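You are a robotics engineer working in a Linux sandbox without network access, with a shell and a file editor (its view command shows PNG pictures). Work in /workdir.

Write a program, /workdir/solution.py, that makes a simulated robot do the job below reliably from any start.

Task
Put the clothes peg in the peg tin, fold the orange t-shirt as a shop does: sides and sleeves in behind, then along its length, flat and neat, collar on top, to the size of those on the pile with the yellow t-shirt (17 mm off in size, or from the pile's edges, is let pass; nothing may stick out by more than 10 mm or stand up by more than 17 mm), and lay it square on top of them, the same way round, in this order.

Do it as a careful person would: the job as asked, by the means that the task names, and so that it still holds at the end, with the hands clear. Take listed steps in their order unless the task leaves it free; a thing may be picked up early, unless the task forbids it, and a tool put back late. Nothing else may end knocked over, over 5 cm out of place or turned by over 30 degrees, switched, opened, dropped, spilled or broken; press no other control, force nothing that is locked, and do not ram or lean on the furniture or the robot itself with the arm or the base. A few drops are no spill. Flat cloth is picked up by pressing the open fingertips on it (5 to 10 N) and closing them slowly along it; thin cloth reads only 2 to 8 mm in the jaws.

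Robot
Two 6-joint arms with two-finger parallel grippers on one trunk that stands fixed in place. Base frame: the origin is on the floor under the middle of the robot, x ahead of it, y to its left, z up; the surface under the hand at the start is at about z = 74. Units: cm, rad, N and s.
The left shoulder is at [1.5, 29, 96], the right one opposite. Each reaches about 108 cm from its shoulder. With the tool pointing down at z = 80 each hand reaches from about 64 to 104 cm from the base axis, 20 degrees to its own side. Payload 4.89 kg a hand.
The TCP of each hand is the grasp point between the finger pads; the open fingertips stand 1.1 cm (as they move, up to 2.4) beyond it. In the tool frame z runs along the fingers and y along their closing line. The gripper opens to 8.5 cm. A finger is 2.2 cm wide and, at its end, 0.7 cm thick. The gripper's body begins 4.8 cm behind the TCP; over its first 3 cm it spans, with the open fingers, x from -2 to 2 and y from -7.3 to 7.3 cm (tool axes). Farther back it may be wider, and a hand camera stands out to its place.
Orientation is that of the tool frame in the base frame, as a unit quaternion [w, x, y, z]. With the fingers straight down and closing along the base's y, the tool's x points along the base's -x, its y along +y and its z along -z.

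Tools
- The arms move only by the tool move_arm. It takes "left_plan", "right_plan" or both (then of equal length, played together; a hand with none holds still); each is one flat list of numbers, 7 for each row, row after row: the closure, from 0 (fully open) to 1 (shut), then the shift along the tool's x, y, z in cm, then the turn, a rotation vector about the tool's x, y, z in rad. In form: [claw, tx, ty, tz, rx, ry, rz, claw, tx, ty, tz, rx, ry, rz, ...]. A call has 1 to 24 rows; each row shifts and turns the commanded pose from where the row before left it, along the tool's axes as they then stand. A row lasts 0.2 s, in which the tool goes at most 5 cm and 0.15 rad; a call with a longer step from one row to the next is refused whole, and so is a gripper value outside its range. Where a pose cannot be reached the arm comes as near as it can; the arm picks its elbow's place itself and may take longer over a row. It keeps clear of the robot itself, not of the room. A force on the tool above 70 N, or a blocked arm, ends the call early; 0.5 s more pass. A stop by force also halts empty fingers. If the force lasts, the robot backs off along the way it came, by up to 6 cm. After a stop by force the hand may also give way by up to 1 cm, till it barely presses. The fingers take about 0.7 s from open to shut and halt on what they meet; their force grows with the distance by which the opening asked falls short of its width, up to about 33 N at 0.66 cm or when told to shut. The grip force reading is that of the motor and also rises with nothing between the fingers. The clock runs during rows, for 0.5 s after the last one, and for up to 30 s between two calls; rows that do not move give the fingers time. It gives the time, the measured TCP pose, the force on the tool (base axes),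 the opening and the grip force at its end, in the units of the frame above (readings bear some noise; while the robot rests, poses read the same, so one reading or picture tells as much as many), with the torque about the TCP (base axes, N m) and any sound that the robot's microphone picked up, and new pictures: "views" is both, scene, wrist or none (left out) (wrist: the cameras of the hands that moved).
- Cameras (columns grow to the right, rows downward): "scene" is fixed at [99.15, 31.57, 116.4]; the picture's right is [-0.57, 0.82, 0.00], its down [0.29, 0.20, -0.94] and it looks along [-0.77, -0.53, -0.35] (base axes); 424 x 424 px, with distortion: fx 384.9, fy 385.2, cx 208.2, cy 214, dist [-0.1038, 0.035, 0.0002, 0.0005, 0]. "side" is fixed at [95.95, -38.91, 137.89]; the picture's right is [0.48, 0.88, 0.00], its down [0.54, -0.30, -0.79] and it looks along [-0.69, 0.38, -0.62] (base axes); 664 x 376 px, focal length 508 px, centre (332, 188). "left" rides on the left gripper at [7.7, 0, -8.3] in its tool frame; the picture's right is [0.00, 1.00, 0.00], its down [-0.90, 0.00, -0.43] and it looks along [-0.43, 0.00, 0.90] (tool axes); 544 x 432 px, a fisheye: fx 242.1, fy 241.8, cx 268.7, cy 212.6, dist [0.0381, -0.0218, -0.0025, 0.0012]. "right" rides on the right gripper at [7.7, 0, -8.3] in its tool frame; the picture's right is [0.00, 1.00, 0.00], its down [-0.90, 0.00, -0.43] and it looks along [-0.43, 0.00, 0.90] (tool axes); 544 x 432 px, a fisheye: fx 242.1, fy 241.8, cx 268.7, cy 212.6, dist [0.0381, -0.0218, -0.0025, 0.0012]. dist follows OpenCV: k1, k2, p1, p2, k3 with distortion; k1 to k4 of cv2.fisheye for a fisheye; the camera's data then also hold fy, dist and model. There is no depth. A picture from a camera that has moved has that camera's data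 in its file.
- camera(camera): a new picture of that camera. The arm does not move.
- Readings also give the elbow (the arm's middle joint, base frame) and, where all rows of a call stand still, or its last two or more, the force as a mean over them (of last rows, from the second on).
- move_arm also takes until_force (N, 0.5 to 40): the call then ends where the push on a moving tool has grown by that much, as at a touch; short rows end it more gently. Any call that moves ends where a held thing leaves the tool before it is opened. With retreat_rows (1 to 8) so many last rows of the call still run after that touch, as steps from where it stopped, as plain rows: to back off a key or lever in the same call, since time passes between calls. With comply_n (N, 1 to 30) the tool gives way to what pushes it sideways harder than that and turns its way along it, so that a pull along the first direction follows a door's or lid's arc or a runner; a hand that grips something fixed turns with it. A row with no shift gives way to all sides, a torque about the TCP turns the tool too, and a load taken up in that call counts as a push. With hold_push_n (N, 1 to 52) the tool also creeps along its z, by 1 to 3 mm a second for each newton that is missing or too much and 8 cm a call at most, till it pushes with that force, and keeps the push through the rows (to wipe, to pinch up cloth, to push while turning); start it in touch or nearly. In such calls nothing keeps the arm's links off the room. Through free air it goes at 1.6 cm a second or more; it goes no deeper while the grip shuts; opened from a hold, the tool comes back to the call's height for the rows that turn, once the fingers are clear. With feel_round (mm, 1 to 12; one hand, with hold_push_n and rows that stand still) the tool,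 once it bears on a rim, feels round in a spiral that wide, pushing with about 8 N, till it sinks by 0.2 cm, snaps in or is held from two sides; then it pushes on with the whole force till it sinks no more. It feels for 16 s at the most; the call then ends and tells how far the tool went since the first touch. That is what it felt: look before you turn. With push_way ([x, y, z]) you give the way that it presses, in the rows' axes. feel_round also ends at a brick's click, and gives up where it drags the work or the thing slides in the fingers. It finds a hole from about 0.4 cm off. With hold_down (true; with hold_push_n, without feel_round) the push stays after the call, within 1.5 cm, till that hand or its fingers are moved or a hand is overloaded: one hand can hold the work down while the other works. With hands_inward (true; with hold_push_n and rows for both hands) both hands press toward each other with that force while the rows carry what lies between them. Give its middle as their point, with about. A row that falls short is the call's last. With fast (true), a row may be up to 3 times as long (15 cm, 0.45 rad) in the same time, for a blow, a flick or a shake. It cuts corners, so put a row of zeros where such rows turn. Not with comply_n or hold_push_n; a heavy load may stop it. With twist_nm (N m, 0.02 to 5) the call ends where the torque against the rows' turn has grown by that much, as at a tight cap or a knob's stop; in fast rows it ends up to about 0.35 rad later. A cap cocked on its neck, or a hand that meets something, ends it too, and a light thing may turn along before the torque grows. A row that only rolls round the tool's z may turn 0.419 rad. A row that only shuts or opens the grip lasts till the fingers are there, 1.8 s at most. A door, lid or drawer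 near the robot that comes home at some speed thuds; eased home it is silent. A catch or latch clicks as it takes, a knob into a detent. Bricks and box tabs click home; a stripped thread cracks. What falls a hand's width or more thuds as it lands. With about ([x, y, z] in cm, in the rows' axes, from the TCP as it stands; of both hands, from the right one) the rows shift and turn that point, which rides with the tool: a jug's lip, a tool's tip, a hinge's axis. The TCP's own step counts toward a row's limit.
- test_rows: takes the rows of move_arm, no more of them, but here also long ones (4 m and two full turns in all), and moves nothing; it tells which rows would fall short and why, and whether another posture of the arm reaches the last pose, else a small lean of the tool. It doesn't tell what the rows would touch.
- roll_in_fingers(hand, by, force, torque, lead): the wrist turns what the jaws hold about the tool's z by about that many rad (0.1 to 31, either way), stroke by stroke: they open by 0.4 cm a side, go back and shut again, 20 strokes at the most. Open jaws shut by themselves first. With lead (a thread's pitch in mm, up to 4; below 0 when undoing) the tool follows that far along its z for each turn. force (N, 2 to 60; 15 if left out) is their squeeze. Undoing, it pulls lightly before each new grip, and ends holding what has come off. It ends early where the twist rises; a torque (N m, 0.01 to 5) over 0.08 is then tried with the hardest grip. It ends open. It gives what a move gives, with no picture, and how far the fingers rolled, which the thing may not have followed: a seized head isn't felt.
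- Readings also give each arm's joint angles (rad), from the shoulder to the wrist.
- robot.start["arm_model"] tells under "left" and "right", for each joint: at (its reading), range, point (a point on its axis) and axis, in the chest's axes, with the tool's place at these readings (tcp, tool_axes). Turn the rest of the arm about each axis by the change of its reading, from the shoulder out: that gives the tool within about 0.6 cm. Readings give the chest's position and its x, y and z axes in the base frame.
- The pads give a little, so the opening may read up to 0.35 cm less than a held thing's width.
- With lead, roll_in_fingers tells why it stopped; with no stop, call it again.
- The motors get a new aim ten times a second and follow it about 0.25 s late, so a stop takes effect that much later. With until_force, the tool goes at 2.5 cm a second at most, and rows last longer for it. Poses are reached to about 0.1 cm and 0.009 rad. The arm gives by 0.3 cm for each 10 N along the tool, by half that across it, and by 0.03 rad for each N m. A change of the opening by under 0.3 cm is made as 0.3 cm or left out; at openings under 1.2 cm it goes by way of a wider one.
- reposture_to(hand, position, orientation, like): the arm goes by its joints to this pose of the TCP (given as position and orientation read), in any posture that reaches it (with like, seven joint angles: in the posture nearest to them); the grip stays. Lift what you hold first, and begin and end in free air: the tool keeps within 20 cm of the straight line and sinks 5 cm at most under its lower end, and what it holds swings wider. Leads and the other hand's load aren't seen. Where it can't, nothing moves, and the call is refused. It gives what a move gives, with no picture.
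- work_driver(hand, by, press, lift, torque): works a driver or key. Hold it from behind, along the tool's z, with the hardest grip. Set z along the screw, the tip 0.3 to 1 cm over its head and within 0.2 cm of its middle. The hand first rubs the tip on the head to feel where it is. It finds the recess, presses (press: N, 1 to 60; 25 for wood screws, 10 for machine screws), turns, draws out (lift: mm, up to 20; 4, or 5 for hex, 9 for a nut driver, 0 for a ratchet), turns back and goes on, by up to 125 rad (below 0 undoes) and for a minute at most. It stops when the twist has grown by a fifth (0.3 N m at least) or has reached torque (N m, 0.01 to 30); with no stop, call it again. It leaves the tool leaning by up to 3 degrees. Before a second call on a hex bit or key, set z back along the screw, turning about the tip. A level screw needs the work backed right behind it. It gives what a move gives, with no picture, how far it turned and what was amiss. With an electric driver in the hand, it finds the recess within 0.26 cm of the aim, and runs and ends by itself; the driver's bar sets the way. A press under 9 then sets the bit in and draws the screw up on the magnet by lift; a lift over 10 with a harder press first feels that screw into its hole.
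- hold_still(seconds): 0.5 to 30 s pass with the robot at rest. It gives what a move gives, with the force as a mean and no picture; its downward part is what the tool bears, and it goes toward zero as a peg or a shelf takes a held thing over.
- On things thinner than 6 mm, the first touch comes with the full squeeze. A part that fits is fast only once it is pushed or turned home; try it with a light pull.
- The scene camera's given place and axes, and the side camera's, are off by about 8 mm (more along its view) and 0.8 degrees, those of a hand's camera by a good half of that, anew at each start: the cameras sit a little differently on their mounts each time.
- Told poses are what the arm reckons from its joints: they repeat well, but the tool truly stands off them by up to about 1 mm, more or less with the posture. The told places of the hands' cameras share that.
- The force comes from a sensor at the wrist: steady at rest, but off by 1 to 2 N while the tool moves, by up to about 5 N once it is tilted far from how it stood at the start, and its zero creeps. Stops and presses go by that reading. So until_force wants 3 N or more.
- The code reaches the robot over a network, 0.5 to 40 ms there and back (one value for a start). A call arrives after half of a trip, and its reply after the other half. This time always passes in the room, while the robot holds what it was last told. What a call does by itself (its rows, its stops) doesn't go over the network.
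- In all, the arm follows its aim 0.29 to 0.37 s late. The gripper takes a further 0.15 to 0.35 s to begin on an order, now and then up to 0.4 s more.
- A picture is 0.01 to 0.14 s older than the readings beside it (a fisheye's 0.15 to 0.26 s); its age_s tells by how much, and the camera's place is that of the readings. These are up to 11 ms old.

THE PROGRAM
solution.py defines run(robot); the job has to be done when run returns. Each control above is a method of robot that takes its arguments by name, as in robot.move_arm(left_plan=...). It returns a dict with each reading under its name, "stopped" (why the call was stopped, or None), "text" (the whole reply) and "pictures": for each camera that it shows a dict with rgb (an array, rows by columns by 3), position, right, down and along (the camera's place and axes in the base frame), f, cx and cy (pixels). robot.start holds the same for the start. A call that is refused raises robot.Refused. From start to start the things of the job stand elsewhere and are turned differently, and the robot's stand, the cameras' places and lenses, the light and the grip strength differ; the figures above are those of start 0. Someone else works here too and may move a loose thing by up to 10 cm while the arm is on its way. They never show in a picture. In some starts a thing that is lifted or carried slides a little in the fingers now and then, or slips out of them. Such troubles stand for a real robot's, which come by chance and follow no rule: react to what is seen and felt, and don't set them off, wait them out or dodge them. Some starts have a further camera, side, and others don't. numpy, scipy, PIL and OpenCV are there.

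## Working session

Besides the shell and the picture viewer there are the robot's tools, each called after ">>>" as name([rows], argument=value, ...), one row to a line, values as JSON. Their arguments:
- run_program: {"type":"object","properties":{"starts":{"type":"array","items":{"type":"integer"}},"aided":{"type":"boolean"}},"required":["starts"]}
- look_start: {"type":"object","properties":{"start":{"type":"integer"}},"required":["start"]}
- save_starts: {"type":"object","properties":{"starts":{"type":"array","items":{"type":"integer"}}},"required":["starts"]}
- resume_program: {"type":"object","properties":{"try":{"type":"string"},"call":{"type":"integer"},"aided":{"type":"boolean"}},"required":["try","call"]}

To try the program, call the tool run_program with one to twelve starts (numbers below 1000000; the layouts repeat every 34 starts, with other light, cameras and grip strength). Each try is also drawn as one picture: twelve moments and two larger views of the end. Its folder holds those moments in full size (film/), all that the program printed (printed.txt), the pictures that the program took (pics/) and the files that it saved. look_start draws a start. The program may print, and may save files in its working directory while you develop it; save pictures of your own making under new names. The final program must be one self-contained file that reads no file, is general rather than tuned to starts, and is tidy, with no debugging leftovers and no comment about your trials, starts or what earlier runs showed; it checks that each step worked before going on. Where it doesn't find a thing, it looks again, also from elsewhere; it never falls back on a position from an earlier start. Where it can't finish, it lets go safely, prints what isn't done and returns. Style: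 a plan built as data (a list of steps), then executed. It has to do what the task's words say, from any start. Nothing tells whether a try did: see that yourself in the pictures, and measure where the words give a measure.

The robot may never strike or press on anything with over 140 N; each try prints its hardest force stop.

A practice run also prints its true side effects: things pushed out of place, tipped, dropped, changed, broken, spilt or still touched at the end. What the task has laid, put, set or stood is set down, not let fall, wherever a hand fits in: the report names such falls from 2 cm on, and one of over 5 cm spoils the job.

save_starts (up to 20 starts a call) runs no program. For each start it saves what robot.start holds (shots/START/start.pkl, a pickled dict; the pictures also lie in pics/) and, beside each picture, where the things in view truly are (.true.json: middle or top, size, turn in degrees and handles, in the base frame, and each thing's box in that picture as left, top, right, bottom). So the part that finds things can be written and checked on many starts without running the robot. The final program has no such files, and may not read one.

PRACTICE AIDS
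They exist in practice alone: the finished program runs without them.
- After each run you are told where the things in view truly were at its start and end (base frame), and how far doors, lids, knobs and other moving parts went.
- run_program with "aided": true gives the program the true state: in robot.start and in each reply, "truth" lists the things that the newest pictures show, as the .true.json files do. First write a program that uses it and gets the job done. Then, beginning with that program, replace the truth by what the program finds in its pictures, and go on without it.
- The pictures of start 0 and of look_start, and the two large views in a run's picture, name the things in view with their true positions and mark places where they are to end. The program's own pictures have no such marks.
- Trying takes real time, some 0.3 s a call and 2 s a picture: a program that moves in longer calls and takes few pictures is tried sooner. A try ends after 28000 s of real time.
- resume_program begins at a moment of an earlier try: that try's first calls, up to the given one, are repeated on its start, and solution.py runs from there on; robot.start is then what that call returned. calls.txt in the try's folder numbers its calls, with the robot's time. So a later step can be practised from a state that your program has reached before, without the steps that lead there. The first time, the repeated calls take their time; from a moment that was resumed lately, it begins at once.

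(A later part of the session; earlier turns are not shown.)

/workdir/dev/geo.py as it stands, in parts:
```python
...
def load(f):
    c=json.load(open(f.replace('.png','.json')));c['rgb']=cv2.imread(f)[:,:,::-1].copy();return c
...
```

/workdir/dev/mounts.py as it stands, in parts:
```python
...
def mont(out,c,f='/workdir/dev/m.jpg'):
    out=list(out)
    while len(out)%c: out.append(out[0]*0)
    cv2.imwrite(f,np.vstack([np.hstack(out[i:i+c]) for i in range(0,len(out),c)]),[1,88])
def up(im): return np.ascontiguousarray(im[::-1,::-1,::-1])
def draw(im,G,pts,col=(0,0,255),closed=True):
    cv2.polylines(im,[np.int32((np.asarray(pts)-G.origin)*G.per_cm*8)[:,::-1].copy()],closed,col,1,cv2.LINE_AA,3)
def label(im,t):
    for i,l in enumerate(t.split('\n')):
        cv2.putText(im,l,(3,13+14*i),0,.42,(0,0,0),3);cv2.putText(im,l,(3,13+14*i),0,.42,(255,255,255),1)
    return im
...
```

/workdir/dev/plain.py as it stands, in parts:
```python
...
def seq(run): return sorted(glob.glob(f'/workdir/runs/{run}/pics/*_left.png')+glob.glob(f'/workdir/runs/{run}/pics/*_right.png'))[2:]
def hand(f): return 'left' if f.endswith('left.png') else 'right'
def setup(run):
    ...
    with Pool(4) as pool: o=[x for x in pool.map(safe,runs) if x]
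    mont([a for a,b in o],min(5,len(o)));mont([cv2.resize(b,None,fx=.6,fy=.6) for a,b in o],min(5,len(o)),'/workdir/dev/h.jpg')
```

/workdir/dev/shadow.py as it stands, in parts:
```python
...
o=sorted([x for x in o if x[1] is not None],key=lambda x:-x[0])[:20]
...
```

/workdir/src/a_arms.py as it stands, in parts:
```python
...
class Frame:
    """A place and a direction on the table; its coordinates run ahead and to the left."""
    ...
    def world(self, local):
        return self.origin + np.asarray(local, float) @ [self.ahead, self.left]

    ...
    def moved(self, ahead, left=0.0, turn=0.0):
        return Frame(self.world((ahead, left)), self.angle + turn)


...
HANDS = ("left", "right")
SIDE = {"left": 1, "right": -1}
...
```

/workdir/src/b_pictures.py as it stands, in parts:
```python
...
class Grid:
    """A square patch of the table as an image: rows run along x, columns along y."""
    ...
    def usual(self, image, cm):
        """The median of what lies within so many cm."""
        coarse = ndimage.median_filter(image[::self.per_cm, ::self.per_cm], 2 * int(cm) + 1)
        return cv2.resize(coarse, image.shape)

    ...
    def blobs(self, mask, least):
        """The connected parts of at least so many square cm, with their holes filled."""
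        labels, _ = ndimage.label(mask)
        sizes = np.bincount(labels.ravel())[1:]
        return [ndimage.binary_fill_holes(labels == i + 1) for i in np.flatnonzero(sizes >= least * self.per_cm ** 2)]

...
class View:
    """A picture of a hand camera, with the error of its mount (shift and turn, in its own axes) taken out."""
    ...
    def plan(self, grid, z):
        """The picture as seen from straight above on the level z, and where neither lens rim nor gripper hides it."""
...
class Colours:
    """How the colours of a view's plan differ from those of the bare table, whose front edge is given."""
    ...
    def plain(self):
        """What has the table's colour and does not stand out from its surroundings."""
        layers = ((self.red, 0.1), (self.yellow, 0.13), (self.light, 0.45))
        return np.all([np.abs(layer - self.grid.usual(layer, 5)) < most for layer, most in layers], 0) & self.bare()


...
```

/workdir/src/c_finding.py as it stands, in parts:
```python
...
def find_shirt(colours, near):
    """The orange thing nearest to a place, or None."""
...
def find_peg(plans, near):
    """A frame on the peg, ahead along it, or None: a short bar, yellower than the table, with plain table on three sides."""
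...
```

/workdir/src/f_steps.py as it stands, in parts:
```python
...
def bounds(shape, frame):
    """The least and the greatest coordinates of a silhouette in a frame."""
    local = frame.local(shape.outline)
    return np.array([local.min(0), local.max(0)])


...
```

View /workdir/dev/final058.jpg

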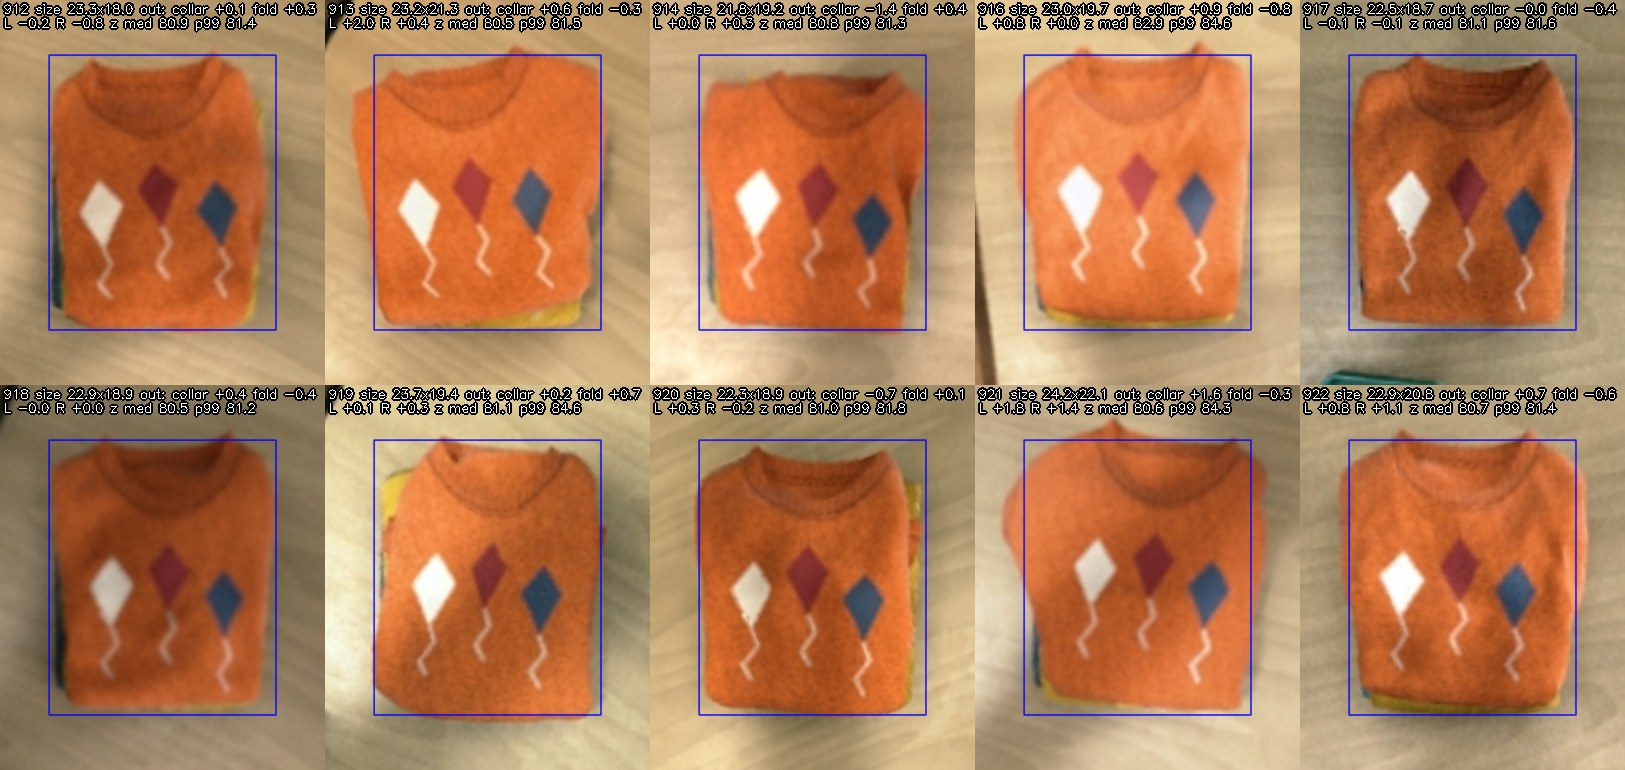

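View /workdir/runs/058_start923/film.png

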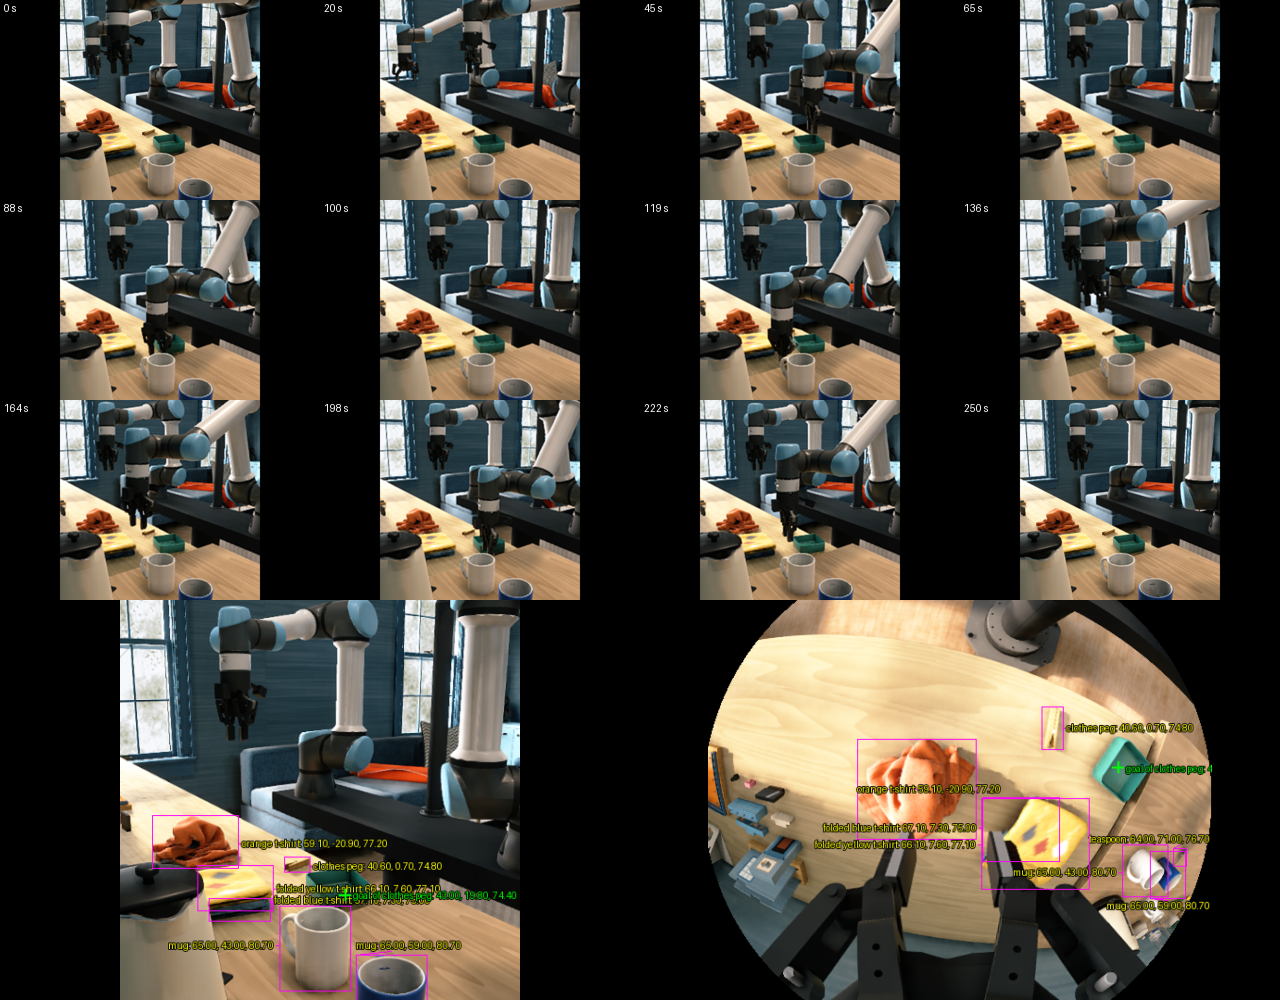

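```bash
cd /workdir; python dev/steps.py 058 913 921 922 912 918; cp dev/m.jpg dev/st.jpg; cat > dev/peg9.py <<'E'
exec(open('/workdir/dev/plain.py').read().split("def one")[0])
run='058_start923';fs=seq(run);ps=[(hand(f),load(f)) for f in fs[2:8]]
M={h:np.zeros(6) for h in HANDS};e=Frame((33,0),0);o=[];o2=[]
for f in fs[2:6]+fs[9:12]:
    v=View(load(f),M[hand(f)]);G=Grid((46,6),22,6);c=Colours(v,e,G,75)
    im=v.plan(G,75)[0].copy();pg=find_peg([c],np.array([45,5.]))
    if pg: draw(im,G,pg.world([(-4,1),(4,1),(4,-1),(-4,-1)]))
    o.append(label(up(im),os.path.basename(f)))
    t=c.yellow-G.usual(c.yellow,4.5);o2.append(cv2.applyColorMap(np.uint8(np.clip(t/0.4+.5,0,1)*255),cv2.COLORMAP_JET)[::-1,::-1].copy())
mont(o+o2,7)
E
python dev/peg9.py; ls dev/*.py | tr '\n' ' '
```

```text
dev/big.py dev/big2.py dev/bk.py dev/coll.py dev/core.py dev/corr.py dev/crop.py dev/devlib.py dev/dragq.py dev/dry.py dev/e1.py dev/e2.py dev/e3.py dev/e4.py dev/e5.py dev/e6.py dev/e7.py dev/e8.py dev/e9.py dev/ends.py dev/endt.py dev/endv.py dev/fake.py dev/farq.py dev/fin.py dev/final_057.py dev/final_058.py dev/fm.py dev/fp.py dev/fp2.py dev/fp3.py dev/fp4.py dev/free.py dev/geo.py dev/hangq.py dev/held.py dev/hemq.py dev/hm.py dev/lat.py dev/lay.py dev/lay6.py dev/lays.py dev/lib0.py dev/m2.py dev/m3.py dev/mo.py dev/mont.py dev/mounts.py dev/peg9.py dev/pegq.py dev/pileq.py dev/place.py dev/place2.py dev/place3.py dev/place4.py dev/place5.py dev/place6.py dev/plain.py dev/pleat.py dev/pleat2.py dev/prim.py dev/prof.py dev/pull.py dev/pushq.py dev/pv.py dev/reach7.py dev/reach8.py dev/redo.py dev/seq.py dev/seq2.py dev/shadow.py dev/shadow2.py dev/spr.py dev/st.py dev/steps.py dev/strip.py dev/sub.py dev/summ.py dev/sv.py dev/t.py dev/t_cal.py dev/tail.py dev/tops.py dev/trail.py dev/wid.py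 dev/x0.py dev/x1.py dev/x10.py dev/x11.py dev/x12.py dev/x13.py dev/x14.py dev/x15.py dev/x16.py dev/x17.py dev/x18.py dev/x19.py dev/x2.py dev/x20.py dev/x21.py dev/x22.py dev/x23.py dev/x24.py dev/x25.py dev/x3.py dev/x4.py dev/x5.py dev/x6.py dev/x7.py dev/x8.py dev/x9.py 
```

View /workdir/dev/st.jpg

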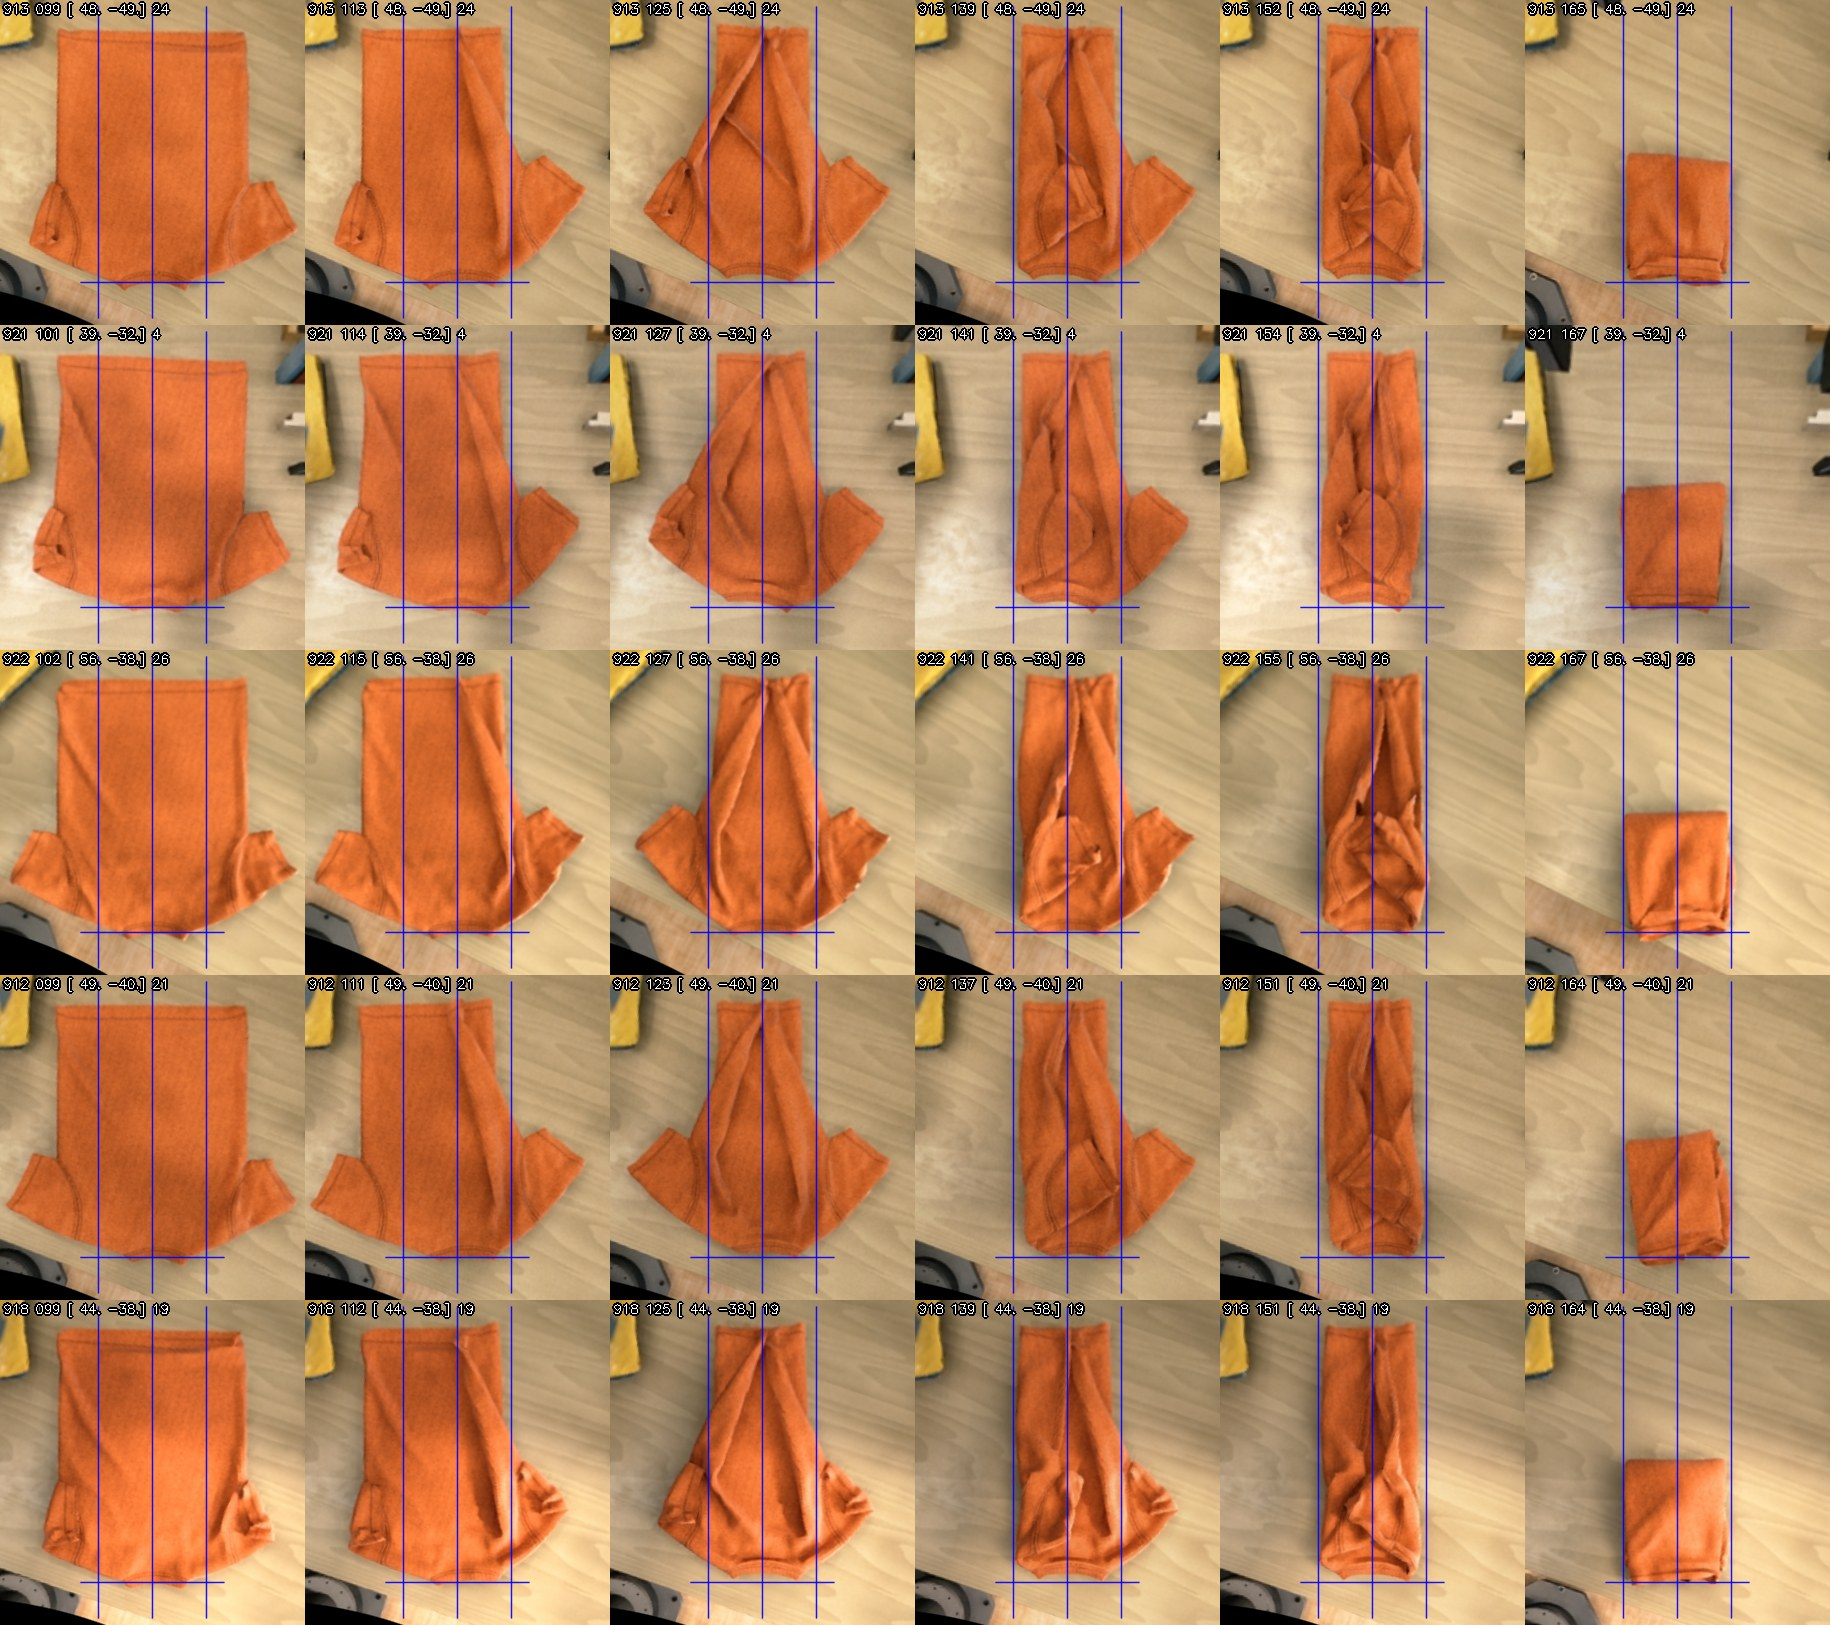

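View /workdir/dev/m.jpg

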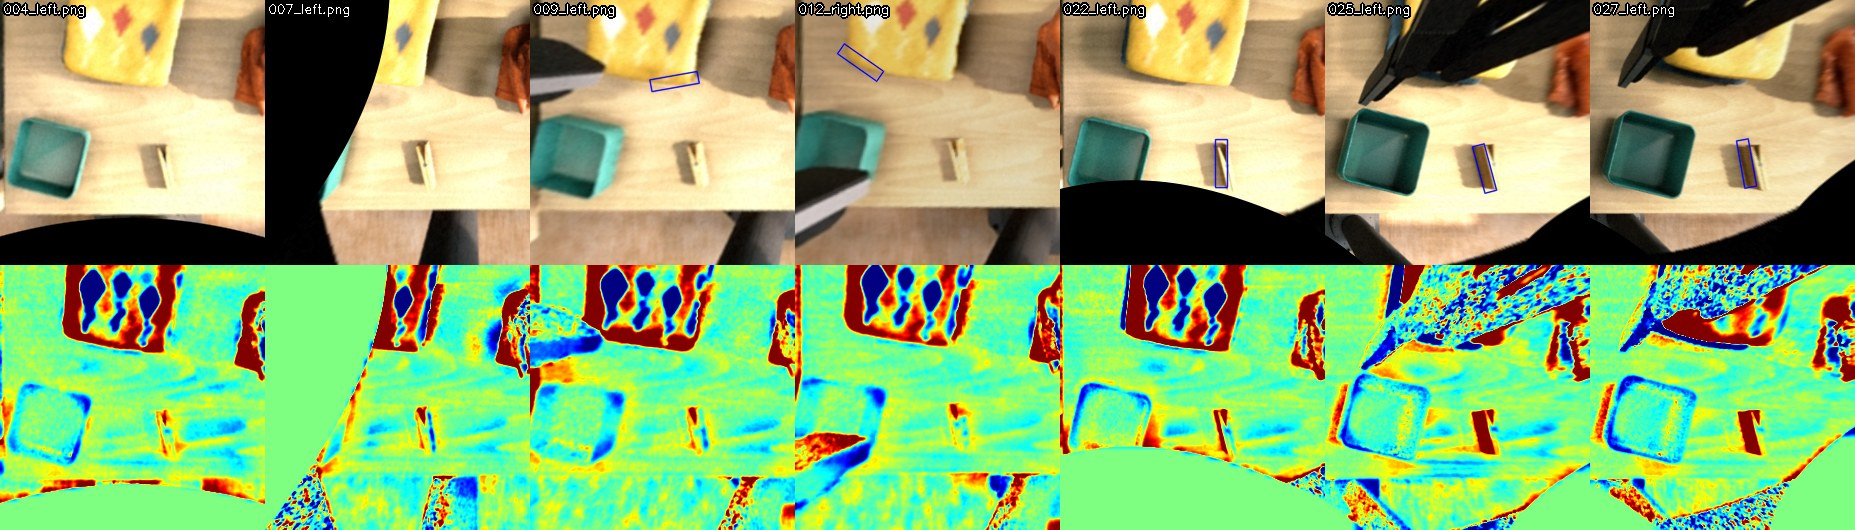

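```bash
cd /workdir; cat > dev/land.py <<'E'
exec(open('/workdir/dev/plain.py').read().split("def one")[0])
W={'900':20.2,'901':18.8,'902':19.4,'903':19.2,'906':20.5,'907':19.9,'908':19.5,'909':21.0,'910':19.4,'911':19.6,'912':18.0,'913':21.3,'914':19.2,'916':19.7,'917':18.7,'918':18.9,'919':19.4,'920':18.9,'921':22.1,'922':20.8}
o=[];o2=[]
for s in sorted(W,key=W.get):
    run=os.path.basename(glob.glob(f'/workdir/runs/05[78]_start{s}')[0]);M,e,p=setup(run);fs=seq(run);V=lambda f:View(load(f),M[hand(f)],0)
    n=lambda f:int(os.path.basename(f)[:3])
    pairs=[(a,b) for a,b in zip(fs[12:],fs[13:]) if hand(a)=='left' and hand(b)=='right' and n(b)==n(a)+1]
    a,b=pairs[-1];F=p.frame
    if s=='909': F=Frame((84.69,29.98),-20)
    G=Grid((0,0),15,8);G.places=F.moved(2).world(G.places.copy())
    A,B=V(a).plan(G,78.8)[0],V(b).plan(G,78.8)[0];h=G.size//2
    im=np.hstack([B[:,:h],A[:,h:]]).copy();draw(im,G,np.array([(1,1),(1,-1),(-1,-1),(-1,1)])*(11.45,9.45)-(2,0))
    pats=sum(abs(V(f).position[2]-105)<1.2 for f in fs if f>b)
    leans=[round(np.degrees(np.arccos(-(np.array(load(f)['along'])*.9-np.array(load(f)['down'])*.43)[2]))) for f in(a,b)]
    print(s,W[s],'landings',len(pairs),'relief views',pats,'lean',leans,'pile',F.origin.round(),round(F.angle))
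    o.append(label(up(im),f'{s} {W[s]} n{len(pairs)}'))
mont(o,7)
E
python dev/land.py
```

```text
912 18.0 landings 1 relief views 4 lean [6, 6] pile [82.  3.] 19
917 18.7 landings 1 relief views 4 lean [4, 4] pile [58. 14.] 0
901 18.8 landings 1 relief views 4 lean [4, 4] pile [74.  2.] 1
918 18.9 landings 1 relief views 4 lean [4, 4] pile [76.  3.] 25
920 18.9 landings 1 relief views 4 lean [6, 4] pile [77.  0.] -25
903 19.2 landings 1 relief views 4 lean [9, 6] pile [81. -3.] -11
914 19.2 landings 1 relief views 2 lean [4, 4] pile [62. 13.] -4
902 19.4 landings 1 relief views 4 lean [4, 6] pile [71.  9.] 12
910 19.4 landings 1 relief views 2 lean [6, 23] pile [88. 16.] -3
919 19.4 landings 1 relief views 2 lean [4, 4] pile [61. 13.] 28
908 19.5 landings 1 relief views 4 lean [4, 4] pile [65.  9.] -10
911 19.6 landings 2 relief views 4 lean [4, 4] pile [63.  5.] 8
916 19.7 landings 1 relief views 3 lean [6, 26] pile [88. 18.] -7
907 19.9 landings 1 relief views 4 lean [4, 4] pile [59.  2.] 12
900 20.2 landings 1 relief views 4 lean [13, 13] pile [87. -0.] -13
906 20.5 landings 1 relief views 4 lean [4, 4] pile [65.  2.] 24
922 20.8 landings 2 relief views 4 lean [6, 13] pile [85.  7.] -14
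909 21.0 landings 2 relief views 4 lean [6, 32] pile [85. 30.] -20
913 21.3 landings 1 relief views 4 lean [13, 6] pile [82. -2.] 30
921 22.1 landings 2 relief views 4 lean [4, 4] pile [67. -0.] 14
```

View /workdir/dev/m.jpg

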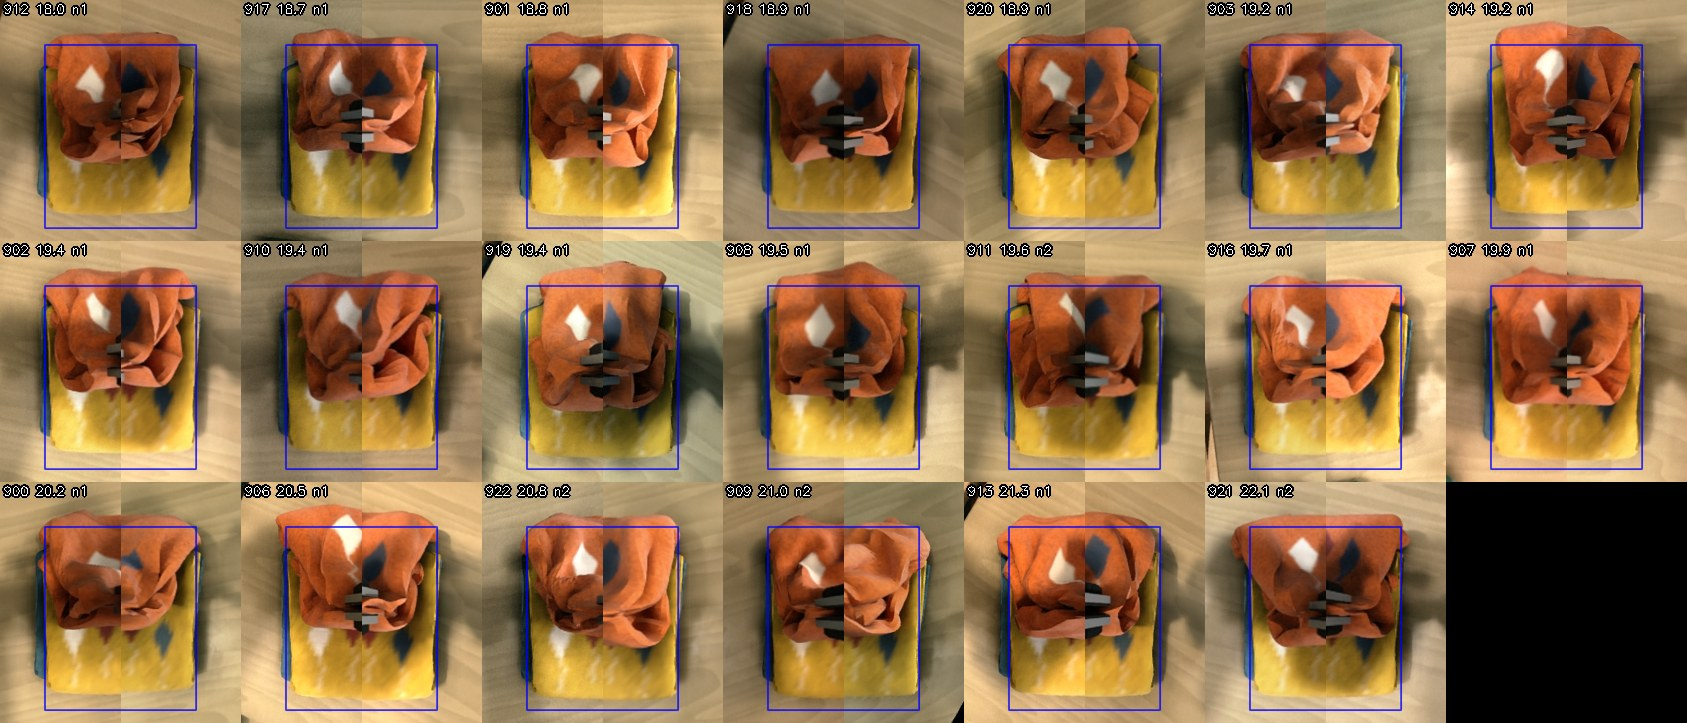

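```bash
cd /workdir; cat > dev/land2.py <<'E'
exec(open('/workdir/dev/land.py').read().split("o=[]")[0])
o=[];o2=[]
for s in sorted(W,key=W.get):
    run=os.path.basename(glob.glob(f'/workdir/runs/05[78]_start{s}')[0]);M,e,p=setup(run);fs=seq(run);V=lambda f,w=0:View(load(f),M[hand(f)],w)
    n=lambda f:int(os.path.basename(f)[:3])
    pairs=[(a,b) for a,b in zip(fs[12:],fs[13:]) if hand(a)=='left' and hand(b)=='right' and n(b)==n(a)+1]
    F=p.frame;t=''
    if s=='909': F=Frame((84.69,29.98),-20)
    for a,b in pairs:
        sides=[]
        for h,f in zip(HANDS,(a,b)):
            grid=Grid(F.world((7,5*SIDE[h])),11,8)
            cloth=max(grid.blobs(Colours(V(f),e,grid,p.top+.7).cloth(),20),key=np.sum,default=False)
            local=F.local(grid.places);landed=SIDE[h]*local[cloth&(local[...,0]>2.5),1];sides.append(np.percentile(landed,99))
        t+=f' | {sides[0]:.1f}+{sides[1]:.1f}={sum(sides):.1f}'
        if len(pairs)>1:
            G=Grid((0,0),15,8);G.places=F.moved(2).world(G.places.copy());A,B=V(a).plan(G,78.8)[0],V(b).plan(G,78.8)[0];h=G.size//2
            im=np.hstack([B[:,:h],A[:,h:]]).copy();draw(im,G,np.array([(1,1),(1,-1),(-1,-1),(-1,1)])*(11.45,9.45)-(2,0));o.append(label(up(im),f'{s} {n(a)}'))
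    hi=[f for f in fs if f>b and V(f).position[2]>118][0];sh=find_shirt(Colours(V(hi,8.5),e,Grid(F.origin,25,8),79.4),F.origin);B_=bounds(sh,F)
    print(s,W[s],t,f' laid {B_[1,1]:.1f}+{-B_[0,1]:.1f}={B_[1,1]-B_[0,1]:.1f}')
    hang=fs[fs.index(pairs[0][0])-1];o2.append(label(cv2.resize(load(hang)['rgb'][40:340,90:450,::-1],None,fx=.7,fy=.7),f'{s} {W[s]}'))
mont(o,8);mont(o2,7,'/workdir/dev/h.jpg')
E
python dev/land2.py
```

```text
912 18.0  | 8.9+7.2=16.1  laid 9.7+8.2=17.9
917 18.7  | 8.2+7.8=16.0  laid 9.3+9.2=18.5
901 18.8  | 8.6+8.1=16.8  laid 9.6+9.1=18.7
918 18.9  | 9.3+8.0=17.3  laid 9.4+9.3=18.7
920 18.9  | 10.1+7.9=18.0  laid 10.1+8.6=18.8
903 19.2  | 10.0+7.9=17.9  laid 10.7+8.1=18.8
914 19.2  | 8.4+8.6=17.0  laid 9.4+9.7=19.2
902 19.4  | 9.0+8.6=17.6  laid 10.0+9.1=19.1
910 19.4  | 8.9+9.0=17.9  laid 9.4+10.0=19.4
919 19.4  | 8.5+8.1=16.6  laid 9.5+9.6=19.1
908 19.5  | 8.3+7.5=15.8  laid 9.2+10.0=19.2
911 19.6  | 10.0+7.9=18.0 | 9.4+9.1=18.5  laid 10.0+10.0=20.0
916 19.7  | 9.8+9.0=18.8  laid 10.4+9.4=19.8
907 19.9  | 8.9+9.1=17.9  laid 9.4+10.4=19.8
900 20.2  | 9.6+9.2=18.8  laid 10.1+9.9=20.0
906 20.5  | 10.0+8.9=18.9  laid 10.6+10.2=20.8
922 20.8  | 10.1+7.9=18.0 | 9.6+9.0=18.6  laid 10.2+10.3=20.6
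909 21.0  | 8.0+9.7=17.8 | 9.0+10.1=19.1  laid 10.3+10.7=20.9
913 21.3  | 10.1+8.4=18.6  laid 11.5+9.6=21.1
921 22.1  | 11.6+8.5=20.1 | 11.2+9.8=21.0  laid 11.5+10.6=22.1
```

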